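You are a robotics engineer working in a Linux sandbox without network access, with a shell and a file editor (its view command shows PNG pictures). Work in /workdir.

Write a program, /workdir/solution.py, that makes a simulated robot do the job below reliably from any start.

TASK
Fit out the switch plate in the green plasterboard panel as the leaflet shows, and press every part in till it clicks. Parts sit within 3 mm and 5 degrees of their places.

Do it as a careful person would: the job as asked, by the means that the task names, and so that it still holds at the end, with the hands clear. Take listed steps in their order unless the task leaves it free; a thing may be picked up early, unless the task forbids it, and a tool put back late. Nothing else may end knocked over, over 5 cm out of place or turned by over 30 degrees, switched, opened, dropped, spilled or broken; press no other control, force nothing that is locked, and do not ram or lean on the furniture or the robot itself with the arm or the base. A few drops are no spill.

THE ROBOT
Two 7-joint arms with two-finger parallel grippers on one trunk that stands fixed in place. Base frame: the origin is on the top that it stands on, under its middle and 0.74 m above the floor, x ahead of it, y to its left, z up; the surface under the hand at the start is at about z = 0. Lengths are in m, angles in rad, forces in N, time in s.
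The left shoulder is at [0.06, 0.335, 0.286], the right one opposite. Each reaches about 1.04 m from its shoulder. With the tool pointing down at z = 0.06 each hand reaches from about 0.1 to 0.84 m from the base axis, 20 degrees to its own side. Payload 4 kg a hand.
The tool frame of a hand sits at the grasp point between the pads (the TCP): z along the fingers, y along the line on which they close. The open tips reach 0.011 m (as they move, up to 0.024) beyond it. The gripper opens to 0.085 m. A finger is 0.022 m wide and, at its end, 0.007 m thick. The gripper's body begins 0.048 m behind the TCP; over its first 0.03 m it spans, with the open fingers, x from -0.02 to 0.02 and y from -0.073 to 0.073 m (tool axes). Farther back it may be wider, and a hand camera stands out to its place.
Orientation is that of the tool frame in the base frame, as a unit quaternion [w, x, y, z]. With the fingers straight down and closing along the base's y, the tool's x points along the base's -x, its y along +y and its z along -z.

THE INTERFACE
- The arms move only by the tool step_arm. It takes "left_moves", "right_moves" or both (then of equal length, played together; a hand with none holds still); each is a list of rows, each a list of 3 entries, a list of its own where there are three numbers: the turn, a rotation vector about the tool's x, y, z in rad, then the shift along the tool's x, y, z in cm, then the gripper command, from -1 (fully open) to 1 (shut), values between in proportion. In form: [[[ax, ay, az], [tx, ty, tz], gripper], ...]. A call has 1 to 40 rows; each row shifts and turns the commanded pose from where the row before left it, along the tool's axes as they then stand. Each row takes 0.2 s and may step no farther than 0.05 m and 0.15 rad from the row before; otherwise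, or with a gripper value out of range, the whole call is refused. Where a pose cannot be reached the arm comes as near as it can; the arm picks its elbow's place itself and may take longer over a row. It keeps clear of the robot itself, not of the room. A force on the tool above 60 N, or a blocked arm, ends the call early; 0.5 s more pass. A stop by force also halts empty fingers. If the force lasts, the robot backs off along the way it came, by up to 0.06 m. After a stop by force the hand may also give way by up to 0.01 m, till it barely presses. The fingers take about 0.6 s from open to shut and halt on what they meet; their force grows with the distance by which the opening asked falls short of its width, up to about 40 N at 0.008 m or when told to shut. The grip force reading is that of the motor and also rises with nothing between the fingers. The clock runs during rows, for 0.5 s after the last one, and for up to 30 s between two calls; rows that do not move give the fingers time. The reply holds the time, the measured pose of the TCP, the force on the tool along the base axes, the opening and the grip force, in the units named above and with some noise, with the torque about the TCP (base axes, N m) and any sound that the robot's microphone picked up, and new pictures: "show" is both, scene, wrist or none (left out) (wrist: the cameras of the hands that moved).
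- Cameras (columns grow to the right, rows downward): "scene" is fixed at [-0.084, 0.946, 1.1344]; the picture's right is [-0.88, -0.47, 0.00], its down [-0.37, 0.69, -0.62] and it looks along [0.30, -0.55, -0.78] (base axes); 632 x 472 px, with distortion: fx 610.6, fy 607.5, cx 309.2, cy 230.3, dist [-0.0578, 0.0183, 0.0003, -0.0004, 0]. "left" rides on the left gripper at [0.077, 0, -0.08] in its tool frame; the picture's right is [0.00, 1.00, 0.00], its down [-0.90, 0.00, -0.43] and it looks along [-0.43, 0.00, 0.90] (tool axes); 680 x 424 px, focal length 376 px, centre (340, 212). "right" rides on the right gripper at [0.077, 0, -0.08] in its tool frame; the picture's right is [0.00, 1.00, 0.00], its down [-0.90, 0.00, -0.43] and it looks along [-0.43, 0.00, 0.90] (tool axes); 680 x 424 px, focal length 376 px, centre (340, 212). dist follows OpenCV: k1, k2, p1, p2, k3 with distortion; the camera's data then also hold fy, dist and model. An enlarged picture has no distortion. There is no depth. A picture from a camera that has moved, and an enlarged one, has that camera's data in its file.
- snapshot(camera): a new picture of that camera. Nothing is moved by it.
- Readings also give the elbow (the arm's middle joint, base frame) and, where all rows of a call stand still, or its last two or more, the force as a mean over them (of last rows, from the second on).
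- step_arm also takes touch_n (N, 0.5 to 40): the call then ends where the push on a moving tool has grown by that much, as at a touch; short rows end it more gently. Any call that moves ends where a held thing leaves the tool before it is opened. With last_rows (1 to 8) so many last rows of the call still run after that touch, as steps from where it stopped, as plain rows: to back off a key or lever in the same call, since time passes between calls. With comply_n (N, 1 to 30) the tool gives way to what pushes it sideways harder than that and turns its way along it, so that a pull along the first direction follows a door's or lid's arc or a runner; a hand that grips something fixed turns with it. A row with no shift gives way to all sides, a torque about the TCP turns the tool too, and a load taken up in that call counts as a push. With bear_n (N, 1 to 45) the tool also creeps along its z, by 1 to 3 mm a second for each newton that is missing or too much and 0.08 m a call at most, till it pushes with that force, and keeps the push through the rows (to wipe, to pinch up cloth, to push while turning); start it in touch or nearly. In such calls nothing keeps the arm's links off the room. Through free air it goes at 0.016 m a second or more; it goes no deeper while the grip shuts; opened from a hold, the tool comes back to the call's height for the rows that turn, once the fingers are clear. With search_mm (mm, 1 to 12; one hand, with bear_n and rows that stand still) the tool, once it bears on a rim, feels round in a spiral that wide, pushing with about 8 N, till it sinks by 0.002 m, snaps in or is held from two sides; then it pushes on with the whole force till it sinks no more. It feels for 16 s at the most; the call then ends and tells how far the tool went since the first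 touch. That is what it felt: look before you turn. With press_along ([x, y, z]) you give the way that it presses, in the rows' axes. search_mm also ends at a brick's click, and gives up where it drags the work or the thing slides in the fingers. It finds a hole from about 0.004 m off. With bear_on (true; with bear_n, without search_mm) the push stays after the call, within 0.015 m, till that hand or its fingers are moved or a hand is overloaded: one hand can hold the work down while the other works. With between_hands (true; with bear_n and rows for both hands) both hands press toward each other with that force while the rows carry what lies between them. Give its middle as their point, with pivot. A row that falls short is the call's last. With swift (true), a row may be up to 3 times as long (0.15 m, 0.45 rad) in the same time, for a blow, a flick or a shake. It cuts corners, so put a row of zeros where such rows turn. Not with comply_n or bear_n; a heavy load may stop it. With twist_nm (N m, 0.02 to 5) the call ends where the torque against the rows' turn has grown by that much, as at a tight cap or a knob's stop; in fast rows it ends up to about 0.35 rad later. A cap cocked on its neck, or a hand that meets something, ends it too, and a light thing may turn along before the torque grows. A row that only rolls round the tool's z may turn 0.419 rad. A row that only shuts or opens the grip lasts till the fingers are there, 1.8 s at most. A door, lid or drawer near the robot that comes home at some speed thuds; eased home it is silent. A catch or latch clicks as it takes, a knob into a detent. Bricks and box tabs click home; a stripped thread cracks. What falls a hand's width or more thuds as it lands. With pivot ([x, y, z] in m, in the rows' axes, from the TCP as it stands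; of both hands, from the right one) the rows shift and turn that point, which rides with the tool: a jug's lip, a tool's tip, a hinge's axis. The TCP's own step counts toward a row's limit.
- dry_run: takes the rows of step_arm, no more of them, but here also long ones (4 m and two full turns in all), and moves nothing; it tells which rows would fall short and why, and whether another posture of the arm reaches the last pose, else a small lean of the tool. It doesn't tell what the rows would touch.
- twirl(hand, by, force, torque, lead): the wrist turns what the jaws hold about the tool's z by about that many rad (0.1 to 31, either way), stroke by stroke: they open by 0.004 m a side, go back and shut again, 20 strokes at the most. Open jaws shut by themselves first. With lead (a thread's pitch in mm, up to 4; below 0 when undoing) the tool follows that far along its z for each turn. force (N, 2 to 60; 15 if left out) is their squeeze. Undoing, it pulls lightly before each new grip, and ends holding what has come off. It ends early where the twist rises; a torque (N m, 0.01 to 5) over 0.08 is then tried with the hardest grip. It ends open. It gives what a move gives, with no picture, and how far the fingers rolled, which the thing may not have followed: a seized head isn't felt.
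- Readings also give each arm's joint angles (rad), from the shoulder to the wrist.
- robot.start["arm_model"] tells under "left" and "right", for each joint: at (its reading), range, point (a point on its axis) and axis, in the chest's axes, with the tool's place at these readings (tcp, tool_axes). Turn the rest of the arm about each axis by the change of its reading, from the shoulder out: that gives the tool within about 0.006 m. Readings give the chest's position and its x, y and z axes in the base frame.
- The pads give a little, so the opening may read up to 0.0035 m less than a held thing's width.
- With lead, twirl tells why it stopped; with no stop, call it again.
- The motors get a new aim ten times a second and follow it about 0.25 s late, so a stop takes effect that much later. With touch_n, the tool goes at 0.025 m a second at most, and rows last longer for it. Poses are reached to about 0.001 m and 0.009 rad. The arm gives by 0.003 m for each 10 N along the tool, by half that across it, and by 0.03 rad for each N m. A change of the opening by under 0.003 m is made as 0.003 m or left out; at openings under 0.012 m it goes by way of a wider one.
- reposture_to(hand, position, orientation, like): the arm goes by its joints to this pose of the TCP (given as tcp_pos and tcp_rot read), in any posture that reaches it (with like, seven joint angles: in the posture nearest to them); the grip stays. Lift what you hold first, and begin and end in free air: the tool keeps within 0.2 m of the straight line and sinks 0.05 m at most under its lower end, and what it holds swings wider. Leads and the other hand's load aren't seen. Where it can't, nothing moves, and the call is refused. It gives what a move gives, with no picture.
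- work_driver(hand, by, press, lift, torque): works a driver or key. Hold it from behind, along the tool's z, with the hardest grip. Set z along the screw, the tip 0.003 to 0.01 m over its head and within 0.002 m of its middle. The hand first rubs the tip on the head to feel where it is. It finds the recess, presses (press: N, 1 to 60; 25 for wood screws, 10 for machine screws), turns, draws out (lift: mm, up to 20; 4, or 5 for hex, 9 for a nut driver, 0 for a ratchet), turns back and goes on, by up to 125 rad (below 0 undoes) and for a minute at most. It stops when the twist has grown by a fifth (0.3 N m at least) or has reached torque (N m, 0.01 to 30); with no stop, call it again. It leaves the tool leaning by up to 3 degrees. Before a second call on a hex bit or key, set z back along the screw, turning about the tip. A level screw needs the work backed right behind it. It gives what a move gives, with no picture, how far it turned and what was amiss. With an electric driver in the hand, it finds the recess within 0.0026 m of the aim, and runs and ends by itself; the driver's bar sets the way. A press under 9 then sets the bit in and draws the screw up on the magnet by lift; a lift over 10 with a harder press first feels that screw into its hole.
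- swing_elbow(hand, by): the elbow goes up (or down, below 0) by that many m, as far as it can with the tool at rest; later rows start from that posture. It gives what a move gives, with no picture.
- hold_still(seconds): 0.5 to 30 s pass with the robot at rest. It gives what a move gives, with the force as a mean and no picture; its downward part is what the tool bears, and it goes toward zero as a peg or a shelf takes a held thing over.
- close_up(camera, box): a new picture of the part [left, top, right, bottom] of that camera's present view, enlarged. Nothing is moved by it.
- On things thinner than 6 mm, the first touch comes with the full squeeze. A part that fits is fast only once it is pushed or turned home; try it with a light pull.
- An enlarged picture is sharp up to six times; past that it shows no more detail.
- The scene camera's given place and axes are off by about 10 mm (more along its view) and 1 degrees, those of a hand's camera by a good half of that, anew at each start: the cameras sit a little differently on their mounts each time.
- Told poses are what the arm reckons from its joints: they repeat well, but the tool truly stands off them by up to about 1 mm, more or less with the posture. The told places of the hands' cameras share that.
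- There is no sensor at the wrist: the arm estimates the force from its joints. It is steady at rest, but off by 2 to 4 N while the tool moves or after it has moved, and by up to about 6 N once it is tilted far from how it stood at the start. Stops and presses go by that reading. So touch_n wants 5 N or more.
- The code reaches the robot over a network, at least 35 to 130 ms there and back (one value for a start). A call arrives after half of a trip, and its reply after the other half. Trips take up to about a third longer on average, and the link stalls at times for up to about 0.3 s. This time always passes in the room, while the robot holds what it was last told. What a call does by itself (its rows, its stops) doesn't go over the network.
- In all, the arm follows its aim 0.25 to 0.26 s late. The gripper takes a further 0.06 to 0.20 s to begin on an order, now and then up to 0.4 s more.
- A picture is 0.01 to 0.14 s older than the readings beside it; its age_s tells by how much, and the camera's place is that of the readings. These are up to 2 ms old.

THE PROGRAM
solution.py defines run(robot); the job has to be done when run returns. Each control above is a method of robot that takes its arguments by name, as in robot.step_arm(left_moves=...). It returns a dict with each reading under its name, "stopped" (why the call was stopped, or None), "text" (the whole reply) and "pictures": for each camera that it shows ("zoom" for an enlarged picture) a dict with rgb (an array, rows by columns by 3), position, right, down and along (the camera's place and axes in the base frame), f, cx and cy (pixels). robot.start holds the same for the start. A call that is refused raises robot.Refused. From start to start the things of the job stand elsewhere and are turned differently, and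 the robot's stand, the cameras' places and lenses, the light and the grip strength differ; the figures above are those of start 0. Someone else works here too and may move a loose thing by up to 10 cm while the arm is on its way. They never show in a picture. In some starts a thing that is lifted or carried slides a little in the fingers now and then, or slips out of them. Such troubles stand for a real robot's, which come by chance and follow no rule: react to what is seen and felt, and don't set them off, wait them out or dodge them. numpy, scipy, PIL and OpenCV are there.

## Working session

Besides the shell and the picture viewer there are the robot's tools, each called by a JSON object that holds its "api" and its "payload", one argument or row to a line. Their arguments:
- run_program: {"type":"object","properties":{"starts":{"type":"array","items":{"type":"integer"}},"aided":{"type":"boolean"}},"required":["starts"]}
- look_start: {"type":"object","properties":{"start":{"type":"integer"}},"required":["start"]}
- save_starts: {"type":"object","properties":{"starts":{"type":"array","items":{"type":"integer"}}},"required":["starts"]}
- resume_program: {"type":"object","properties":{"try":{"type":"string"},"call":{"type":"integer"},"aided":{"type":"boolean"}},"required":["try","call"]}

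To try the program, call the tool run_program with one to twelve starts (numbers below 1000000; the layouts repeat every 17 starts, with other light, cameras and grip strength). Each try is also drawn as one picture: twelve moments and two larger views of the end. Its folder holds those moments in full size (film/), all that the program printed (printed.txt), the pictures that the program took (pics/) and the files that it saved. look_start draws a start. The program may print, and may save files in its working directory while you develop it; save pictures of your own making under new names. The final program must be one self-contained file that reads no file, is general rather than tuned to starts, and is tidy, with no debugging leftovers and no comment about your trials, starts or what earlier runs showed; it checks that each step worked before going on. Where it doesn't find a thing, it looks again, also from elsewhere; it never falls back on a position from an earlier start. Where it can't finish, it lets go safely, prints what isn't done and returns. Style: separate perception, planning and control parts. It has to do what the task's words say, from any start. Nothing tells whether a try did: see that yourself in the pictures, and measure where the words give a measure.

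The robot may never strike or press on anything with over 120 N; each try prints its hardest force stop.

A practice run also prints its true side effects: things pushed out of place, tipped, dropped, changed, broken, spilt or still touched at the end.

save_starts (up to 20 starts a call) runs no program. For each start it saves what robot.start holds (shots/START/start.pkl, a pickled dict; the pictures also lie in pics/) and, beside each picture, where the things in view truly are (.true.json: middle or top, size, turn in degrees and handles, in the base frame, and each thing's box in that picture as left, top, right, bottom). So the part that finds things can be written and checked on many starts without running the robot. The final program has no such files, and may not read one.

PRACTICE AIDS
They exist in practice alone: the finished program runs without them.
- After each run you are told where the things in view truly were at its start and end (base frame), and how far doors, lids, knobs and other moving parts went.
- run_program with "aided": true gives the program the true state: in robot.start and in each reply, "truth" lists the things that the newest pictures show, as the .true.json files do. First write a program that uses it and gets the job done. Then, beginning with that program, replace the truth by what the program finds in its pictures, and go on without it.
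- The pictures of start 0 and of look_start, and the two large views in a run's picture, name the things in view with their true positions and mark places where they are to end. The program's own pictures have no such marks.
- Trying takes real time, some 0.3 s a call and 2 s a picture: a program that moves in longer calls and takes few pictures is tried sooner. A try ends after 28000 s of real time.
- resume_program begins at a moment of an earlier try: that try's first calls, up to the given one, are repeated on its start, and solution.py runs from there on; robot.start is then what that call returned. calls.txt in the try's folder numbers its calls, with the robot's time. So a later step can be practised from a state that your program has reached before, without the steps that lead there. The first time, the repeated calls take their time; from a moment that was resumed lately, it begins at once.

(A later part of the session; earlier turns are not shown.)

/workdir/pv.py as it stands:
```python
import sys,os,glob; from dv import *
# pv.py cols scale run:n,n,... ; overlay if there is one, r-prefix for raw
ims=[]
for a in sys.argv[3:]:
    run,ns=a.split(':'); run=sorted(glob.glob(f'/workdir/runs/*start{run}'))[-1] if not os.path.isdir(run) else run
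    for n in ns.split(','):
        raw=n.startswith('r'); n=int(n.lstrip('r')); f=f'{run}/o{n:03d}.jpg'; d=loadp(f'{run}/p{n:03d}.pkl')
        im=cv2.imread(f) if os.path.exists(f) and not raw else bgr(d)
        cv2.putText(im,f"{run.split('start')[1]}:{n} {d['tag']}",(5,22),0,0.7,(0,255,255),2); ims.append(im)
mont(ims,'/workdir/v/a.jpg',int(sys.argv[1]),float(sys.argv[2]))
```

```bash
cd /workdir; rm -rf /tmp/src_023; cp -r src /tmp/src_023; df -h /workdir | tail -1
```

```text
/dev/vda        252G   13G   69G  16% /
```

{"api": "run_program", "payload": {
  "starts": [123,133,134,135,136,137,138,139,141,142,143,144]
}}

```text
start 123: the program ran to its end; ended at 1730 s after 1200 calls; force stops 0; side effects: none; picture: runs/023_start123/film.png
truly, at the start (base frame, m): plasterboard panel middle [0.337, 0.132, 0.03], turned -162.0 degrees; support frame middle [0.51, 0.52, 0.011], turned -178.0 degrees; socket module middle [0.276, 0.388, 0.03], turned -93.0 degrees; switch module middle [0.443, 0.31, 0.02], turned -12.0 degrees; rocker middle [0.517, -0.16, 0.014], turned -135.0 degrees; switch module middle [0.484, 0.382, 0.02], turned -79.0 degrees; rocker middle [0.231, -0.287, 0.005], turned 1.0 degrees; aerial module middle [0.525, 0.435, 0.02], turned 79.0 degrees; data module middle [0.54, 0.365, 0.02], turned -2.0 degrees; dimmer module middle [0.337, 0.326, 0.034], turned -11.0 degrees; round hole cover middle [0.326, -0.136, 0.014], turned -136.0 degrees; square hole cover middle [0.44, -0.224, 0.014], turned 134.0 degrees; dimmer cover middle [0.329, -0.228, 0.014], turned -29.0 degrees; front frame middle [0.432, -0.312, 0.016], turned 0.0 degrees; dimmer knob middle [0.581, -0.192, 0.017], turned 87.0 degrees; dust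 stopper middle [0.517, -0.227, 0.023], turned -90.0 degrees
truly, at the end (base frame, m): plasterboard panel middle [0.337, 0.132, 0.03], turned -162.0 degrees; support frame middle [0.337, 0.132, 0.06], turned 18.0 degrees; socket module middle [0.438, 0.166, 0.056], turned -162.0 degrees; rocker middle [0.381, 0.147, 0.072], turned 18.0 degrees; switch module middle [0.381, 0.147, 0.053], turned -162.0 degrees; rocker middle [0.36, 0.14, 0.072], turned 18.0 degrees; aerial module middle [0.314, 0.124, 0.056], turned 18.0 degrees; data module middle [0.293, 0.117, 0.055], turned -162.0 degrees; dimmer module middle [0.236, 0.099, 0.06], turned 18.0 degrees; round hole cover middle [0.314, 0.125, 0.072], turned -162.0 degrees; square hole cover middle [0.293, 0.117, 0.072], turned -162.0 degrees; dimmer cover middle [0.236, 0.099, 0.072], turned 18.0 degrees; front frame middle [0.337, 0.132, 0.067], turned 18.0 degrees; dimmer knob middle [0.236, 0.099, 0.085], turned -124.0 degrees; dust stopper middle [0.438, 0.166, 0.075], turned -59.0 degrees; module board middle [0.414, 0.414, 0.005], turned -91.0 degrees
Setback: the aerial module slipped out of the fingers.
Setback: the data module is no longer where it was.
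Setback: the rocker did not click.
All parts are fitted.

start 133: the program ran to its end; ended at 1636 s after 1087 calls; force stops 0; side effects: none; picture: runs/023_start133/film.png
truly, at the start (base frame, m): plasterboard panel middle [0.345, 0.05, 0.03], turned -153.0 degrees; support frame middle [0.331, 0.488, 0.014], turned 21.0 degrees; socket module middle [0.534, 0.251, 0.03], turned -52.0 degrees; switch module middle [0.585, 0.432, 0.018], turned -9.0 degrees; rocker middle [0.368, -0.138, 0.01], turned 88.0 degrees; switch module middle [0.597, 0.346, 0.015], turned 10.0 degrees; rocker middle [0.255, -0.245, 0.012], turned -106.0 degrees; aerial module middle [0.247, 0.301, 0.017], turned 174.0 degrees; data module middle [0.531, 0.335, 0.02], turned 152.0 degrees; dimmer module middle [0.315, 0.283, 0.034], turned -90.0 degrees; round hole cover middle [0.526, -0.147, 0.014], turned 161.0 degrees; square hole cover middle [0.44, -0.152, 0.014], turned -11.0 degrees; dimmer cover middle [0.264, -0.164, 0.013], turned -48.0 degrees; front frame middle [0.435, -0.365, 0.016], turned 165.0 degrees; dimmer knob middle [0.562, -0.208, 0.017], turned -112.0 degrees; dust stopper middle [0.448, -0.245, 0.023], turned 93.0 degrees
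truly, at the end (base frame, m): plasterboard panel middle [0.346, 0.05, 0.03], turned -153.0 degrees; support frame middle [0.346, 0.05, 0.06], turned -153.0 degrees; socket module middle [0.44, 0.099, 0.056], turned 27.0 degrees; rocker middle [0.387, 0.072, 0.072], turned -153.0 degrees; switch module middle [0.367, 0.061, 0.053], turned 27.0 degrees; rocker middle [0.367, 0.062, 0.072], turned 27.0 degrees; aerial module middle [0.324, 0.039, 0.056], turned -153.0 degrees; data module middle [0.304, 0.028, 0.055], turned -153.0 degrees; dimmer module middle [0.251, 0.001, 0.06], turned -153.0 degrees; round hole cover middle [0.324, 0.039, 0.072], turned 27.0 degrees; square hole cover middle [0.304, 0.029, 0.072], turned 27.0 degrees; dimmer cover middle [0.251, 0.001, 0.072], turned -63.0 degrees; front frame middle [0.346, 0.05, 0.067], turned -153.0 degrees; dimmer knob middle [0.251, 0.001, 0.085], turned -151.0 degrees; dust stopper middle [0.44, 0.099, 0.075], turned 145.0 degrees; module board middle [0.42, 0.365, 0.005], turned -90.0 degrees
Setback: the switch is no longer where it was.
All parts are fitted.

start 134: the program ran to its end; ended at 1534 s after 1055 calls; force stops 0; side effects: none; picture: runs/023_start134/film.png
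truly, at the start (base frame, m): plasterboard panel middle [0.341, -0.07, 0.03], turned -9.0 degrees; support frame middle [0.502, 0.325, 0.015], turned 1.0 degrees; socket module middle [0.307, 0.328, 0.03], turned -65.0 degrees; switch module middle [0.402, 0.243, 0.02], turned 135.0 degrees; rocker middle [0.305, -0.285, 0.014], turned -90.0 degrees; switch module middle [0.462, 0.151, 0.02], turned -174.0 degrees; rocker middle [0.305, -0.345, 0.014], turned -90.0 degrees; aerial module middle [0.39, 0.398, 0.016], turned 76.0 degrees; data module middle [0.28, 0.248, 0.02], turned -115.0 degrees; dimmer module middle [0.558, 0.211, 0.034], turned 105.0 degrees; round hole cover middle [0.532, -0.304, 0.014], turned 5.0 degrees; square hole cover middle [0.528, -0.238, 0.011], turned -42.0 degrees; dimmer cover middle [0.465, -0.285, 0.014], turned -90.0 degrees; front frame middle [0.319, -0.441, 0.016], turned 8.0 degrees; dimmer knob middle [0.445, -0.348, 0.017], turned 133.0 degrees; dust stopper middle [0.563, -0.388, 0.023], turned 44.0 degrees
truly, at the end (base frame, m): plasterboard panel middle [0.341, -0.071, 0.03], turned -9.0 degrees; support frame middle [0.341, -0.071, 0.06], turned -9.0 degrees; socket module middle [0.236, -0.053, 0.056], turned 171.0 degrees; rocker middle [0.295, -0.063, 0.072], turned -10.0 degrees; switch module middle [0.295, -0.063, 0.053], turned 170.0 degrees; rocker middle [0.317, -0.067, 0.072], turned -9.0 degrees; aerial module middle [0.365, -0.075, 0.056], turned -10.0 degrees; data module middle [0.387, -0.079, 0.055], turned -9.0 degrees; dimmer module middle [0.446, -0.088, 0.06], turned -10.0 degrees; round hole cover middle [0.365, -0.075, 0.072], turned 170.0 degrees; square hole cover middle [0.387, -0.078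, 0.072], turned -9.0 degrees; dimmer cover middle [0.446, -0.088, 0.072], turned 170.0 degrees; front frame middle [0.341, -0.071, 0.067], turned -10.0 degrees; dimmer knob middle [0.446, -0.088, 0.085], turned 166.0 degrees; dust stopper middle [0.236, -0.053, 0.075], turned 96.0 degrees; cover board middle [0.42, -0.365, 0.005], turned -90.0 degrees
All parts are fitted.

start 135: the program ran to its end; ended at 2293 s after 1528 calls; force stops 0; side effects: none; picture: runs/023_start135/film.png
truly, at the start (base frame, m): plasterboard panel middle [0.245, -0.021, 0.03], turned -4.0 degrees; support frame middle [0.41, 0.445, 0.014], turned -29.0 degrees; socket module middle [0.191, 0.194, 0.025], turned 19.0 degrees; switch module middle [0.392, 0.224, 0.02], turned 68.0 degrees; switch module middle [0.195, 0.283, 0.016], turned -177.0 degrees; rocker middle [0.255, -0.295, 0.014], turned -90.0 degrees; aerial module middle [0.436, 0.293, 0.02], turned -62.0 degrees; data module middle [0.498, 0.183, 0.017], turned -77.0 degrees; dimmer module middle [0.285, 0.221, 0.034], turned 12.0 degrees; square hole cover middle [0.31, -0.283, 0.014], turned 18.0 degrees; dimmer cover middle [0.453, -0.231, 0.014], turned -42.0 degrees; front frame middle [0.37, -0.383, 0.016], turned 0.0 degrees; dimmer knob middle [0.515, -0.308, 0.017], turned -151.0 degrees; dust stopper middle [0.378, -0.286, 0.023], turned 136.0 degrees; switch plate leaflet middle [0.635, 0.0, 0.133], turned -90.0 degrees; cover board middle [0.37, -0.315, 0.005], turned -90.0 degrees
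truly, at the end (base frame, m): plasterboard panel middle [0.245, -0.021, 0.03], turned -4.0 degrees; socket module middle [0.139, -0.014, 0.056], turned -4.0 degrees; rocker middle [0.198, -0.018, 0.072], turned 177.0 degrees; rocker middle [0.221, -0.02, 0.072], turned -4.0 degrees; aerial module middle [0.269, -0.023, 0.056], turned -4.0 degrees; data module middle [0.292, -0.024, 0.055], turned -4.0 degrees; dimmer module middle [0.351, -0.028, 0.06], turned -4.0 degrees; round hole cover middle [0.269, -0.023, 0.072], turned -4.0 degrees; square hole cover middle [0.292, -0.024, 0.072], turned -4.0 degrees; dimmer cover middle [0.351, -0.028, 0.072], turned -3.0 degrees; front frame middle [0.245, -0.021, 0.067], turned -4.0 degrees; dimmer knob middle [0.351, -0.028, 0.085], turned -101.0 degrees; dust stopper middle [0.139, -0.014, 0.075], turned 146.0 degrees; cover board middle [0.37, -0.315, 0.005], turned -90.0 degrees; module board middle [0.37, 0.315, 0.005], turned -90.0 degrees
Setback: the socket slipped out of the fingers.
Setback: the switch slipped out of the fingers.
Setback: the switch slipped out of the fingers.
Setback: the data module slipped out of the fingers.
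Setback: the rocker is no longer where it was.
Setback: the front frame slipped out of the fingers.
All parts are fitted.

start 136: the program ran to its end; ended at 1586 s after 1094 calls; force stops 0; side effects: none; picture: runs/023_start136/film.png
truly, at the start (base frame, m): plasterboard panel middle [0.299, 0.003, 0.03], turned 165.0 degrees; support frame middle [0.402, 0.496, 0.013], turned 16.0 degrees; socket module middle [0.277, 0.37, 0.03], turned 149.0 degrees; switch module middle [0.589, 0.386, 0.017], turned 9.0 degrees; rocker middle [0.289, -0.194, 0.014], turned -63.0 degrees; switch module middle [0.481, 0.348, 0.02], turned -168.0 degrees; rocker middle [0.217, -0.276, 0.005], turned 13.0 degrees; aerial module middle [0.59, 0.297, 0.017], turned -14.0 degrees; data module middle [0.471, 0.254, 0.02], turned 162.0 degrees; dimmer module middle [0.328, 0.253, 0.034], turned -100.0 degrees; round hole cover middle [0.361, -0.169, 0.014], turned -145.0 degrees; square hole cover middle [0.382, -0.23, 0.014], turned 101.0 degrees; dimmer cover middle [0.465, -0.185, 0.014], turned -90.0 degrees; front frame middle [0.42, -0.333, 0.016], turned 0.0 degrees; dimmer knob middle [0.565, -0.225, 0.017], turned -114.0 degrees; dust stopper middle [0.525, -0.159, 0.023], turned -167.0 degrees
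truly, at the end (base frame, m): plasterboard panel middle [0.299, 0.003, 0.03], turned 165.0 degrees; support frame middle [0.299, 0.003, 0.06], turned 165.0 degrees; socket module middle [0.402, -0.025, 0.056], turned 165.0 degrees; switch module middle [0.344, -0.009, 0.053], turned -15.0 degrees; rocker middle [0.344, -0.009, 0.072], turned -15.0 degrees; switch module middle [0.322, -0.004, 0.053], turned -15.0 degrees; rocker middle [0.322, -0.003, 0.072], turned -15.0 degrees; aerial module middle [0.275, 0.009, 0.056], turned 165.0 degrees; data module middle [0.253, 0.015, 0.055], turned -15.0 degrees; dimmer module middle [0.196, 0.031, 0.06], turned 165.0 degrees; round hole cover middle [0.275, 0.009, 0.072], turned 165.0 degrees; square hole cover middle [0.254, 0.015, 0.072], turned -15.0 degrees; dimmer cover middle [0.196, 0.031, 0.072], turned -15.0 degrees; front frame middle [0.299, 0.003, 0.067], turned -15.0 degrees; dimmer knob middle [0.196, 0.031, 0.085], turned -34.0 degrees; dust stopper middle [0.402, -0.025, 0.075], turned 174.0 degrees
Setback: the support frame is no longer where it was.
Setback: the rocker did not click.
All parts are fitted.

start 137: the program ran to its end; ended at 1726 s after 1161 calls; force stops 0; side effects: none; picture: runs/023_start137/film.png
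truly, at the start (base frame, m): plasterboard panel middle [0.296, 0.018, 0.03], turned 13.0 degrees; support frame middle [0.378, 0.432, 0.015], turned 15.0 degrees; socket module middle [0.227, 0.326, 0.03], turned 17.0 degrees; switch module middle [0.397, 0.305, 0.02], turned 28.0 degrees; rocker middle [0.209, -0.203, 0.01], turned -15.0 degrees; switch module middle [0.327, 0.231, 0.02], turned 51.0 degrees; rocker middle [0.236, -0.293, 0.014], turned 44.0 degrees; aerial module middle [0.545, 0.275, 0.016], turned 14.0 degrees; data module middle [0.3, 0.296, 0.02], turned -25.0 degrees; dimmer module middle [0.215, 0.233, 0.034], turned 38.0 degrees; round hole cover middle [0.335, -0.235, 0.014], turned -90.0 degrees; square hole cover middle [0.335, -0.295, 0.014], turned -90.0 degrees; dimmer cover middle [0.485, -0.199, 0.014], turned 83.0 degrees; front frame middle [0.37, -0.383, 0.016], turned 0.0 degrees; dimmer knob middle [0.394, -0.289, 0.017], turned -78.0 degrees; dust stopper middle [0.422, -0.187, 0.02], turned -172.0 degrees
truly, at the end (base frame, m): plasterboard panel middle [0.296, 0.018, 0.03], turned 13.0 degrees; support frame middle [0.296, 0.018, 0.06], turned -167.0 degrees; socket module middle [0.192, -0.007, 0.056], turned 13.0 degrees; switch module middle [0.25, 0.007, 0.053], turned 14.0 degrees; rocker middle [0.25, 0.007, 0.072], turned -167.0 degrees; switch module middle [0.272, 0.012, 0.053], turned 13.0 degrees; rocker middle [0.272, 0.013, 0.072], turned -167.0 degrees; aerial module middle [0.319, 0.024, 0.056], turned 14.0 degrees; data module middle [0.341, 0.029, 0.055], turned 13.0 degrees; dimmer module middle [0.399, 0.043, 0.06], turned 13.0 degrees; round hole cover middle [0.319, 0.024, 0.072], turned 14.0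 degrees; square hole cover middle [0.341, 0.029, 0.072], turned 14.0 degrees; dimmer cover middle [0.399, 0.043, 0.072], turned -76.0 degrees; front frame middle [0.296, 0.018, 0.067], turned 13.0 degrees; dimmer knob middle [0.399, 0.043, 0.085], turned -43.0 degrees; dust stopper middle [0.192, -0.007, 0.075], turned -138.0 degrees
Setback: the data module slipped out of the fingers.
All parts are fitted.

start 138: the program ran to its end; ended at 1617 s after 1102 calls; force stops 0; side effects: none; picture: runs/023_start138/film.png
truly, at the start (base frame, m): plasterboard panel middle [0.328, 0.09, 0.03], turned -176.0 degrees; support frame middle [0.405, 0.457, 0.015], turned 2.0 degrees; socket module middle [0.565, 0.379, 0.03], turned -6.0 degrees; switch module middle [0.254, 0.265, 0.019], turned -88.0 degrees; rocker middle [0.343, -0.139, 0.011], turned 119.0 degrees; switch module middle [0.38, 0.369, 0.02], turned -120.0 degrees; rocker middle [0.183, -0.265, 0.005], turned 47.0 degrees; aerial module middle [0.272, 0.367, 0.02], turned -36.0 degrees; data module middle [0.375, 0.246, 0.017], turned -78.0 degrees; dimmer module middle [0.529, 0.238, 0.029], turned 16.0 degrees; round hole cover middle [0.522, -0.161, 0.014], turned 125.0 degrees; square hole cover middle [0.498, -0.237, 0.014], turned -116.0 degrees; dimmer cover middle [0.575, -0.262, 0.014], turned 41.0 degrees; front frame middle [0.375, -0.394, 0.015], turned 29.0 degrees; dimmer knob middle [0.462, -0.164, 0.017], turned 37.0 degrees; dust stopper middle [0.307, -0.227, 0.023], turned -103.0 degrees
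truly, at the end (base frame, m): plasterboard panel middle [0.328, 0.09, 0.03], turned -176.0 degrees; support frame middle [0.328, 0.09, 0.06], turned -176.0 degrees; socket module middle [0.434, 0.098, 0.056], turned 4.0 degrees; switch module middle [0.352, 0.091, 0.053], turned -175.0 degrees; rocker middle [0.375, 0.093, 0.072], turned -176.0 degrees; switch module middle [0.375, 0.093, 0.053], turned 4.0 degrees; rocker middle [0.352, 0.092, 0.072], turned 5.0 degrees; aerial module middle [0.304, 0.088, 0.056], turned 4.0 degrees; data module middle [0.282, 0.087, 0.055], turned -176.0 degrees; dimmer module middle [0.222, 0.082, 0.06], turned -175.0 degrees; round hole cover middle [0.304, 0.088, 0.072], turned -176.0 degrees; square hole cover middle [0.282, 0.086, 0.072], turned -176.0 degrees; dimmer cover middle [0.222, 0.082, 0.072], turned -175.0 degrees; front frame middle [0.328, 0.09, 0.067], turned 4.0 degrees; dimmer knob middle [0.222, 0.082, 0.085], turned 93.0 degrees; dust stopper middle [0.434, 0.098, 0.075], turned -25.0 degrees
Setback: the switch slipped out of the fingers.
All parts are fitted.

start 139: the program ran to its end; ended at 1655 s after 1153 calls; force stops 0; side effects: none; picture: runs/023_start139/film.png
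truly, at the start (base frame, m): plasterboard panel middle [0.385, -0.054, 0.03], turned -93.0 degrees; support frame middle [0.42, 0.345, 0.015], turned 0.0 degrees; socket module middle [0.284, 0.237, 0.03], turned 168.0 degrees; switch module middle [0.38, 0.272, 0.02], turned -45.0 degrees; switch module middle [0.45, 0.163, 0.02], turned -72.0 degrees; rocker middle [0.235, -0.347, 0.009], turned 128.0 degrees; aerial module middle [0.473, 0.245, 0.02], turned 30.0 degrees; data module middle [0.541, 0.127, 0.014], turned -72.0 degrees; dimmer module middle [0.552, 0.266, 0.034], turned 110.0 degrees; round hole cover middle [0.385, -0.285, 0.014], turned -90.0 degrees; square hole cover middle [0.446, -0.337, 0.014], turned 82.0 degrees; dimmer cover middle [0.31, -0.347, 0.014], turned -159.0 degrees; front frame middle [0.515, -0.466, 0.014], turned -176.0 degrees; dimmer knob middle [0.486, -0.276, 0.017], turned -66.0 degrees; dust stopper middle [0.505, -0.347, 0.023], turned -90.0 degrees; cover board middle [0.42, -0.365, 0.005], turned -90.0 degrees
truly, at the end (base frame, m): plasterboard panel middle [0.385, -0.054, 0.03], turned -93.0 degrees; support frame middle [0.385, -0.054, 0.06], turned -93.0 degrees; socket module middle [0.39, 0.052, 0.056], turned 87.0 degrees; switch module middle [0.388, -0.008, 0.053], turned -92.0 degrees; rocker middle [0.388, -0.008, 0.072], turned 88.0 degrees; switch module middle [0.387, -0.03, 0.053], turned -92.0 degrees; rocker middle [0.387, -0.03, 0.072], turned 88.0 degrees; aerial module middle [0.385, -0.079, 0.056], turned -93.0 degrees; data module middle [0.384, -0.101, 0.055], turned 87.0 degrees; dimmer module middle [0.38, -0.161, 0.06], turned 87.0 degrees; round hole cover middle [0.384, -0.079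, 0.072], turned -93.0 degrees; square hole cover middle [0.383, -0.101, 0.072], turned -93.0 degrees; dimmer cover middle [0.38, -0.161, 0.072], turned 177.0 degrees; front frame middle [0.385, -0.054, 0.067], turned -93.0 degrees; dimmer knob middle [0.38, -0.161, 0.085], turned -37.0 degrees; dust stopper middle [0.39, 0.052, 0.075], turned -37.0 degrees
Setback: the data module is no longer where it was.
Setback: the rocker did not click.
All parts are fitted.

start 141: the program ran to its end; ended at 1643 s after 1100 calls; force stops 0; side effects: none; picture: runs/023_start141/film.png
truly, at the start (base frame, m): plasterboard panel middle [0.426, -0.052, 0.03], turned 77.0 degrees; support frame middle [0.42, 0.345, 0.015], turned 0.0 degrees; socket module middle [0.284, 0.266, 0.03], turned -153.0 degrees; switch module middle [0.381, 0.246, 0.02], turned 115.0 degrees; rocker middle [0.253, -0.255, 0.01], turned 0.0 degrees; switch module middle [0.414, 0.167, 0.02], turned 71.0 degrees; rocker middle [0.286, -0.331, 0.014], turned 88.0 degrees; aerial module middle [0.537, 0.279, 0.02], turned -127.0 degrees; data module middle [0.491, 0.179, 0.02], turned -90.0 degrees; dimmer module middle [0.277, 0.182, 0.034], turned -20.0 degrees; round hole cover middle [0.552, -0.268, 0.014], turned 101.0 degrees; square hole cover middle [0.576, -0.407, 0.014], turned 124.0 degrees; dimmer cover middle [0.465, -0.285, 0.014], turned -90.0 degrees; front frame middle [0.339, -0.488, 0.015], turned -27.0 degrees; dimmer knob middle [0.451, -0.341, 0.017], turned 12.0 degrees; dust stopper middle [0.543, -0.351, 0.023], turned -4.0 degrees
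truly, at the end (base frame, m): plasterboard panel middle [0.426, -0.052, 0.03], turned 77.0 degrees; support frame middle [0.426, -0.052, 0.06], turned -103.0 degrees; socket module middle [0.403, -0.156, 0.056], turned -103.0 degrees; switch module middle [0.421, -0.076, 0.053], turned -103.0 degrees; rocker middle [0.416, -0.098, 0.072], turned -103.0 degrees; rocker middle [0.421, -0.076, 0.072], turned 77.0 degrees; aerial module middle [0.432, -0.028, 0.056], turned -103.0 degrees; data module middle [0.437, -0.007, 0.055], turned 77.0 degrees; dimmer module middle [0.45, 0.052, 0.06], turned -103.0 degrees; round hole cover middle [0.432, -0.028, 0.072], turned 77.0 degrees; square hole cover middle [0.437, -0.006, 0.072], turned -103.0 degrees; dimmer cover middle [0.45, 0.052, 0.072], turned -103.0 degrees; front frame middle [0.426, -0.052, 0.067], turned 77.0 degrees; dimmer knob middle [0.45, 0.052, 0.085], turned 52.0 degrees; dust stopper middle [0.403, -0.156, 0.075], turned 14.0 degrees; cover board middle [0.42, -0.365, 0.005], turned -90.0 degrees
Setback: the switch is no longer where it was.
All parts are fitted.

start 142: the program ran to its end; ended at 1553 s after 1036 calls; force stops 0; side effects: none; picture: runs/023_start142/film.png
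truly, at the start (base frame, m): plasterboard panel middle [0.33, 0.102, 0.03], turned 12.0 degrees; support frame middle [0.292, 0.463, 0.015], turned -174.0 degrees; socket module middle [0.265, 0.36, 0.03], turned -90.0 degrees; switch module middle [0.469, 0.268, 0.02], turned -155.0 degrees; rocker middle [0.222, -0.161, 0.014], turned -161.0 degrees; switch module middle [0.285, 0.302, 0.02], turned -62.0 degrees; aerial module middle [0.43, 0.369, 0.02], turned -38.0 degrees; data module middle [0.5, 0.337, 0.02], turned 121.0 degrees; dimmer module middle [0.193, 0.29, 0.03], turned 29.0 degrees; round hole cover middle [0.368, -0.158, 0.014], turned -62.0 degrees; square hole cover middle [0.335, -0.245, 0.014], turned -90.0 degrees; dimmer cover middle [0.436, -0.16, 0.014], turned -90.0 degrees; front frame middle [0.353, -0.36, 0.016], turned -170.0 degrees; dimmer knob middle [0.498, -0.157, 0.017], turned 143.0 degrees; dust stopper middle [0.504, -0.25, 0.023], turned -172.0 degrees; cover board middle [0.37, -0.265, 0.005], turned -90.0 degrees
truly, at the end (base frame, m): plasterboard panel middle [0.33, 0.101, 0.03], turned 13.0 degrees; support frame middle [0.33, 0.101, 0.06], turned 13.0 degrees; socket module middle [0.226, 0.078, 0.056], turned -167.0 degrees; switch module middle [0.306, 0.096, 0.053], turned 12.0 degrees; rocker middle [0.284, 0.091, 0.072], turned -167.0 degrees; switch module middle [0.284, 0.091, 0.053], turned -167.0 degrees; rocker middle [0.306, 0.096, 0.072], turned 12.0 degrees; aerial module middle [0.354, 0.106, 0.056], turned 13.0 degrees; data module middle [0.375, 0.111, 0.056], turned -168.0 degrees; dimmer module middle [0.434, 0.124, 0.06], turned 12.0 degrees; round hole cover middle [0.353, 0.106, 0.072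], turned 13.0 degrees; square hole cover middle [0.375, 0.111, 0.072], turned 13.0 degrees; dimmer cover middle [0.434, 0.124, 0.072], turned -78.0 degrees; front frame middle [0.33, 0.101, 0.067], turned -167.0 degrees; dimmer knob middle [0.434, 0.124, 0.085], turned 19.0 degrees; dust stopper middle [0.226, 0.078, 0.075], turned -89.0 degrees
All parts are fitted.

start 143: the program ran to its end; ended at 1765 s after 1167 calls; force stops 0; side effects: none; picture: runs/023_start143/film.png
truly, at the start (base frame, m): plasterboard panel middle [0.263, 0.064, 0.03], turned -21.0 degrees; support frame middle [0.307, 0.471, 0.015], turned -22.0 degrees; socket module middle [0.192, 0.298, 0.026], turned 14.0 degrees; switch module middle [0.351, 0.343, 0.02], turned 163.0 degrees; rocker middle [0.225, -0.139, 0.012], turned 45.0 degrees; switch module middle [0.411, 0.331, 0.02], turned 175.0 degrees; rocker middle [0.239, -0.241, 0.014], turned 50.0 degrees; aerial module middle [0.54, 0.355, 0.017], turned -12.0 degrees; data module middle [0.445, 0.26, 0.02], turned 45.0 degrees; dimmer module middle [0.322, 0.251, 0.034], turned 156.0 degrees; round hole cover middle [0.341, -0.148, 0.014], turned 26.0 degrees; square hole cover middle [0.335, -0.245, 0.014], turned -90.0 degrees; dimmer cover middle [0.432, -0.177, 0.014], turned -25.0 degrees; front frame middle [0.309, -0.391, 0.015], turned -155.0 degrees; dimmer knob middle [0.49, -0.185, 0.017], turned -90.0 degrees; dust stopper middle [0.455, -0.247, 0.023], turned -90.0 degrees
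truly, at the end (base frame, m): plasterboard panel middle [0.263, 0.064, 0.03], turned -21.0 degrees; support frame middle [0.263, 0.064, 0.06], turned 159.0 degrees; socket module middle [0.163, 0.102, 0.056], turned 159.0 degrees; rocker middle [0.219, 0.081, 0.072], turned -22.0 degrees; rocker middle [0.24, 0.072, 0.072], turned 158.0 degrees; aerial module middle [0.285, 0.055, 0.056], turned 159.0 degrees; data module middle [0.306, 0.046, 0.055], turned -21.0 degrees; dimmer module middle [0.362, 0.025, 0.06], turned 159.0 degrees; round hole cover middle [0.285, 0.055, 0.072], turned -21.0 degrees; square hole cover middle [0.306, 0.047, 0.072], turned 159.0 degrees; dimmer cover middle [0.362, 0.025, 0.072], turned 159.0 degrees; front frame middle [0.263, 0.064, 0.067], turned -21.0 degrees; dimmer knob middle [0.362, 0.025, 0.085], turned -23.0 degrees; dust stopper middle [0.163, 0.102, 0.075], turned -24.0 degrees; module board middle [0.37, 0.365, 0.005], turned -90.0 degrees; cover board middle [0.37, -0.265, 0.005], turned -90.0 degrees
Setback: the dimmer cover slipped out of the fingers.
Setback: the front frame slipped out of the fingers.
Setback: the front frame is no longer where it was.
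Setback: no way to take the front frame.
Setback: the front frame is no longer where it was.
All parts are fitted.

start 144: the program ran to its end; ended at 1853 s after 1203 calls; force stops 0; side effects: none; picture: runs/023_start144/film.png
truly, at the start (base frame, m): plasterboard panel middle [0.309, 0.035, 0.03], turned 8.0 degrees; support frame middle [0.36, 0.465, 0.015], turned 9.0 degrees; socket module middle [0.305, 0.372, 0.03], turned -87.0 degrees; switch module middle [0.256, 0.294, 0.019], turned 113.0 degrees; rocker middle [0.252, -0.19, 0.011], turned 54.0 degrees; switch module middle [0.413, 0.251, 0.017], turned -99.0 degrees; rocker middle [0.254, -0.305, 0.011], turned 156.0 degrees; aerial module middle [0.476, 0.386, 0.02], turned 132.0 degrees; data module middle [0.358, 0.297, 0.02], turned 170.0 degrees; dimmer module middle [0.588, 0.331, 0.03], turned -5.0 degrees; round hole cover middle [0.342, -0.307, 0.014], turned 63.0 degrees; square hole cover middle [0.414, -0.252, 0.014], turned 147.0 degrees; dimmer cover middle [0.377, -0.186, 0.014], turned 73.0 degrees; front frame middle [0.409, -0.395, 0.014], turned -178.0 degrees; dimmer knob middle [0.475, -0.317, 0.017], turned 156.0 degrees; dust stopper middle [0.566, -0.258, 0.023], turned -16.0 degrees
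truly, at the end (base frame, m): plasterboard panel middle [0.31, 0.035, 0.03], turned 7.0 degrees; support frame middle [0.31, 0.035, 0.06], turned -173.0 degrees; socket module middle [0.204, 0.021, 0.056], turned -173.0 degrees; switch module middle [0.286, 0.032, 0.053], turned 8.0 degrees; rocker middle [0.263, 0.029, 0.072], turned -173.0 degrees; switch module middle [0.263, 0.029, 0.053], turned 7.0 degrees; rocker middle [0.286, 0.032, 0.072], turned -172.0 degrees; aerial module middle [0.334, 0.038, 0.056], turned 7.0 degrees; data module middle [0.356, 0.04, 0.055], turned -173.0 degrees; dimmer module middle [0.415, 0.048, 0.06], turned -173.0 degrees; round hole cover middle [0.334, 0.038, 0.072], turned 7.0 degrees; square hole cover middle [0.356, 0.041, 0.072], turned -173.0 degrees; dimmer cover middle [0.415, 0.048, 0.072], turned 97.0 degrees; front frame middle [0.31, 0.035, 0.067], turned -173.0 degrees; dimmer knob middle [0.415, 0.048, 0.085], turned -173.0 degrees; dust stopper middle [0.204, 0.021, 0.075], turned 35.0 degrees
Setback: the aerial module is no longer where it was.
Setback: the rocker slipped out of the fingers.
All parts are fitted.
```

```bash
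cd /workdir; awk '/STEP 12/{f=1} f' runs/023_start143/log.txt | head -60 | cut -c1-190; echo; awk '/STEP 12/{f=1} f' runs/023_start135/log.txt | head -24 | cut -c1-190; python3 /tmp/m17.py 'runs/023_start*' | cut -c1-200
```

```text
==== STEP 12 front frame 1393.0
measured front frame 217 527 p[ 308.9 -391.3   20.4] yaw 25.4 z[-0.1 -5. ]+1.00 0.5
plan right seat 2.7081 p[262.6  63.9  72.9] yaw -21.2 z[ 0. -0.]+1.00
hover 219 0.859 [-0.6, -0.4, -0.0] lean 9 w 0.08 0.005
  approach None [-1.3552, -0.7371, 0.9006]
    call 921 step_arm 1413.1 stopped in row 3 (right hand): the held thing left the tool; the comma 
SETBACK the front frame slipped out of the fingers 1413.1 p[ 310.7 -391.2   47. ] yaw 26.0 z[-8.4  0.5]-0.99
    call 923 step_arm 1414.8 stopped in row 3 (right hand): the held thing left the tool; the comma 
==== STEP 12 front frame 1419.4
frame on plate 222 0.9445 p[576.6  17.2  16.2] yaw 88.6 z[2.9 1.6]+1.00
not measured front frame 224
SETBACK the front frame is no longer where it was 1450.6 p[517.5 118.3 169.2] yaw -60.0 z[ 22.5 -38.8]-0.62
==== STEP 12 front frame 1457.8
frame on plate 228 0.8927 p[579.5  -4.   15.8] yaw 89.8 z[-5.7  0.2]+1.00
SETBACK no way to take the front frame 1479.6 p[295.9  30.2 241.9] yaw -45.2 z[ 0.3 -0. ]-1.00
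==== STEP 12 front frame 1489.3
frame on plate 232 0.8588 p[572.   -6.3  25.8] yaw 90.9 z[-6.9 -1.2]+0.99
not measured front frame 234
SETBACK the front frame is no longer where it was 1512.8 p[525.8 -58.2 204.3] yaw -89.9 z[14.2 -0. ]-0.97
  reposture right False [-2.365, -0.796, -1.817, 1.405, -0.325, 1.417, -1.377]
leaflet p[538.  50.   0.] yaw 0.0 z[0. 0.]+1.00
frame front frame 0.6171 p[ 307.9 -393.5   21.2] yaw 26.3 z[ 0.1 -5.4]+1.00
surveyed; missing [] unknown []
==== STEP 12 front frame 1564.7
measured front frame 247 521 p[ 307.7 -393.6   20.5] yaw 26.3 z[ 0.1 -5.2]+1.00 0.7
plan right seat 2.9618 p[262.   64.4  73. ] yaw -21.4 z[0. 0.]+1.00
hover 249 0.6986 [0.1, 0.1, 0.3] lean 9 w 0.08 0.005
  approach None [-0.3747, 0.7238, -0.9054]
held 250 0.7399 turn [0.7, -0.3, 0.2] shift [-0.37, 0.52, -0.3]
plate 251 0.8144 [0.54, -0.16, -0.32] 0.2829
held 252 0.8252 turn [0.2, -0.1, -0.2] shift [-0.05, -0.02, 0.06]
  touch [-0.16, 0.22, 8.79] 1.4
  pushed [0.37, 0.31, 0.81] 8.6
plate 253 0.8594 [0.04, -0.14, 0.21] -0.0409
    call 1067 step_arm 1627.5  snap
  press right from 1.6 to 0.1 load 37 ['snap']
CHECK front frame 254 0.5458 p[ 0.6 -0.4 -1. ] yaw -0.1 z[ 0.2 -2.1]+1.00
==== STEP 13 dust stopper 1635.1
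measured dust stopper 256 89 p[ 455.1 -246.8   10. ] yaw 2.4 z[-0.   0.1]+1.00 0.4
plan right seat 1.6963 p[163.1 102.7  61.2] yaw -111.2 z[-0. -0.]+1.00
hover 258 0.8466 [-0.2, -0.2, -0.0] lean 0 w 0.0159 0.005
held 259 0.754 turn [-0.2, 0.2, 0.0] shift [0.05, 0.1, 0.28]
plate 260 0.7188 [0.09, -0.04, 0.09] 0.0212
held 261 0.7601 turn [-0.2, -0.2, 0.0] shift [0.26, -0.02, -0.49]
plate 262 0.7461 [0.14, 0.02, 0.13] -0.0105
  touch [0.3, -0.06, 2.16] 1.1
  pushed [0.02, 0.17, 1.86] 8.8
plate 263 0.7582 [-0.22, 0.04, -0.07] -0.0037
    call 1110 step_arm 1687.2  snap
  press right from 1.4 to 0.2 load 12 ['snap']
CHECK dust stopper 264 0.7021 p[-0.3 -0.4  0. ] yaw 0.0 z[ 0.4 -0. ]+1.00
==== STEP 14 knob 1696.0
measured knob 266 58 p[ 490.1 -184.8    8.4] yaw -28.8 z[-0.1  0.3]+1.00 0.6
plan right seat 1.335 p[361.9  25.8  77.6] yaw 38.8 z[-0. -0.]+1.00
hover 268 0.8183 [0.1, 0.1, 0.0] lean 0 w 0.0302 0.005
held 269 0.8293 turn [0.1, -0.7, 0.0] shift [0.04, 0.06, -0.54]
plate 270 0.7514 [0.09, -0.49, -0.15] 0.0724
held 271 0.8338 turn [0.1, 0.0, 0.0] shift [0.05, -0.01, -0.06]
plate 272 0.7836 [-0.28, -0.08, -0.02] 0.0064
  touch [0.29, 0.07, 0.43] 0.8

==== STEP 12 front frame 2020.1
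measured front frame 323 592 p[ 369.2 -383.5   21.5] yaw 0.0 z[-0.2 -0.8]+1.00 0.4
plan right seat 2.1576 p[244.9 -21.7  73. ] yaw -3.7 z[-0. -0.]+1.00
hover 325 0.6818 [0.3, 0.2, -0.1] lean 1 w 0.08 0.005
held 326 0.7734 turn [-0.5, -0.4, -0.1] shift [0.26, -0.15, -0.56]
    call 1350 step_arm 2041.5 stopped in row 9 (right hand): the held thing left the tool; the comma 
SETBACK the front frame slipped out of the fingers 2041.5 p[ 281.8 -129.3  127.4] yaw -2.6 z[0.1 0.6]-1.00
==== STEP 12 front frame 2045.8
frame on plate 329 0.6231 p[ 305.2 -174.8   19.3] yaw 177.4 z[-0.7  4.8]+1.00
measured front frame 331 572 p[ 305.2 -174.9   18.9] yaw 177.4 z[-0.6  4.6]+1.00 0.4
plan right free 2.5732 p[310.2 255.5  27.2] yaw 147.4 z[1.8 4.3]+1.00
hover 333 0.7866 [-0.1, 0.3, 0.0] lean 17 w 0.024 0.003
  set down [0.6, 0.8, 0.3]
measured front frame 334 646 p[308.6 256.   21.8] yaw 147.8 z[-0.4 -0.3]+1.00 5.6
plan left seat 2.5564 p[245.1 -21.7  73. ] yaw -3.7 z[0. 0.]+1.00
hover 336 0.8265 [-0.0, -0.4, 0.0] lean 10 w 0.08 0.005
held 337 0.8555 turn [-0.2, -0.6, -0.2] shift [0.13, 0.46, 0.14]
plate 338 0.7897 [-1.1, 0.22, -0.46] -0.1334
held 339 0.8809 turn [-0.3, -0.1, 0.1] shift [-0.07, -0.14, -0.06]
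  touch [0.15, 0.05, 1.41] 1.9
  pushed [0.41, -0.23, 1.2] 13.1
plate 340 0.8934 [0.41, -0.18, 0.43] -0.0952
    call 1422 step_arm 2143.3  snap
  press left from 1.2 to 0.1 load 31 ['snap']
('aerial module', 'left') 12 held [-0.4  0.2  0.1] searched [(1.1, 0.1, 6.7), (1.0, -0.1, 5.9), (0.8, 0.3, 5.9), (0.7, -0.5, 6.1), (-0.1, -0.4, 6.4)]
('data module', 'left') 11 held [-0.5  0.   0.3] searched [(-0.4, -0.2, 6.7), (0.4, 0.5, 6.1), (-0.3, 0.0, 6.6)]
('data module', 'right') 1 held [-1.1  0.2 -0.1] searched []
('dimmer', 'left') 11 held [-0.1  0.3  0.3] searched []
('dimmer', 'right') 1 held [-0.3  0.3 -0.1] searched []
('dimmer cover', 'left') 2 held [-0.7  0.2  0.9] searched []
('dimmer cover', 'right') 10 held [ 0.1  0.1 -0.5] searched []
('dust stopper', 'right') 12 held [ 0.  -0.1  0.2] searched []
('front frame', 'left') 1 held [0.1 0.5 0.1] searched []
('front frame', 'right') 11 held [-0.5  0.  -0.1] searched []
('knob', 'right') 12 held [-0.6 -0.1 -0.4] searched [(-0.5, 0.3, 5.2), (-0.1, 0.4, 4.8)]
('rocker', 'left') 18 held [-0.2  0.2  0.2] searched []
('rocker', 'right') 9 held [ 0.3 -0.1 -0.3] searched []
('round-hole cover', 'left') 3 held [-1.  -0.   0.6] searched []
('round-hole cover', 'right') 9 held [-0.2 -0.2  0. ] searched []
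('socket', 'left') 11 held [-0.1  0.4 -0.2] searched [(-1.2, 0.3, 1.6)]
('socket', 'right') 1 held [ 0.3 -0.5 -0.7] searched []
('square-hole cover', 'left') 2 held [-0.6  0.2  0.5] searched []
('square-hole cover', 'right') 10 held [-0.5  0.1 -0.1] searched []
('support frame', 'left') 12 held [-0.2 -0.2  0.2] searched []
('switch', 'left') 18 held [-0.2  0.2  0.1] searched [(0.5, -0.4, 6.0), (-0.0, 0.3, 6.6), (-0.1, -1.5, 6.5), (-0.9, -0.1, 5.9), (0.2, -0.5, 6.2), (-0.3, -0.1, 6.5), (0.1, -0.9, 6.5), (-0.3, -1.0, 5.9)
('switch', 'right') 6 held [-0.1 -0.3 -0. ] searched [(-0.3, 0.4, 6.3), (-0.1, -0.9, 6.4), (0.1, 0.0, 6.4), (0.1, -0.4, 6.9)]
```

View /workdir/runs/023_start143/film.png

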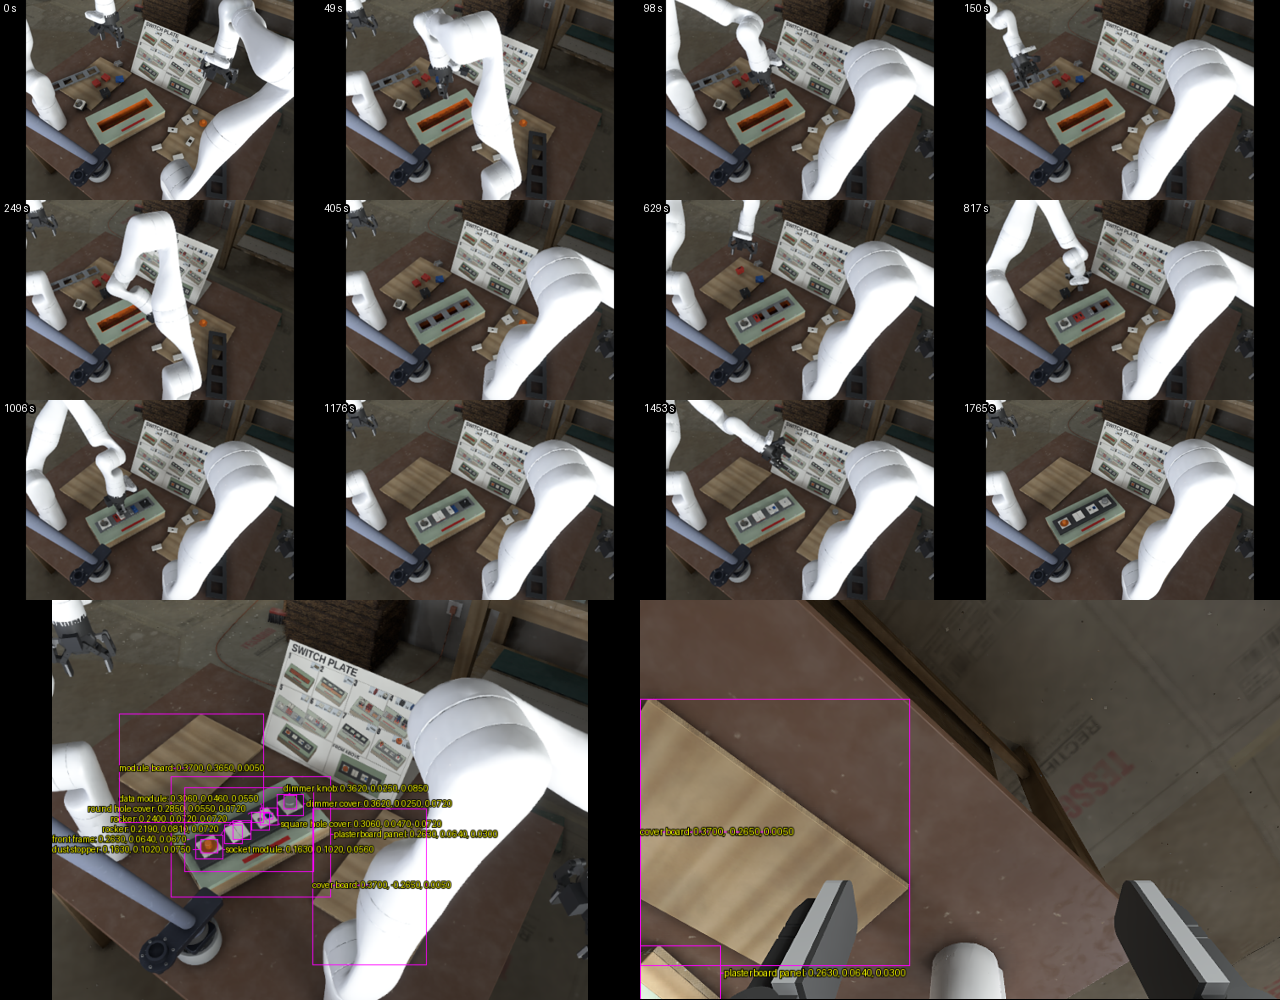

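```bash
cd /workdir; export OMP_NUM_THREADS=1 OPENBLAS_NUM_THREADS=1; grep -h "frame on plate" runs/02*/log.txt; grep -l "frame on plate" runs/02*/log.txt; python3 pv.py 2 1 runs/023_start143:222,223 runs/023_start135:329,330 2>&1 | tail -3
```

```text
frame on plate 239 0.2457 p[552.8  97.6  91.6] yaw 82.6 z[-44.8   1.6]+0.62
frame on plate 58 0.6832 p[300.8  77.3  71.3] yaw 27.2 z[ 0.2 -0.7]+1.00
frame on plate 329 0.6231 p[ 305.2 -174.8   19.3] yaw 177.4 z[-0.7  4.8]+1.00
frame on plate 57 0.1641 p[ 12.   40.2 102.6] yaw 81.3 z[-37.    1.8]+0.76
frame on plate 222 0.9445 p[576.6  17.2  16.2] yaw 88.6 z[2.9 1.6]+1.00
frame on plate 228 0.8927 p[579.5  -4.   15.8] yaw 89.8 z[-5.7  0.2]+1.00
frame on plate 232 0.8588 p[572.   -6.3  25.8] yaw 90.9 z[-6.9 -1.2]+0.99
runs/020_start108/log.txt
runs/021_start113/log.txt
runs/023_start135/log.txt
runs/023_start136/log.txt
runs/023_start143/log.txt
```

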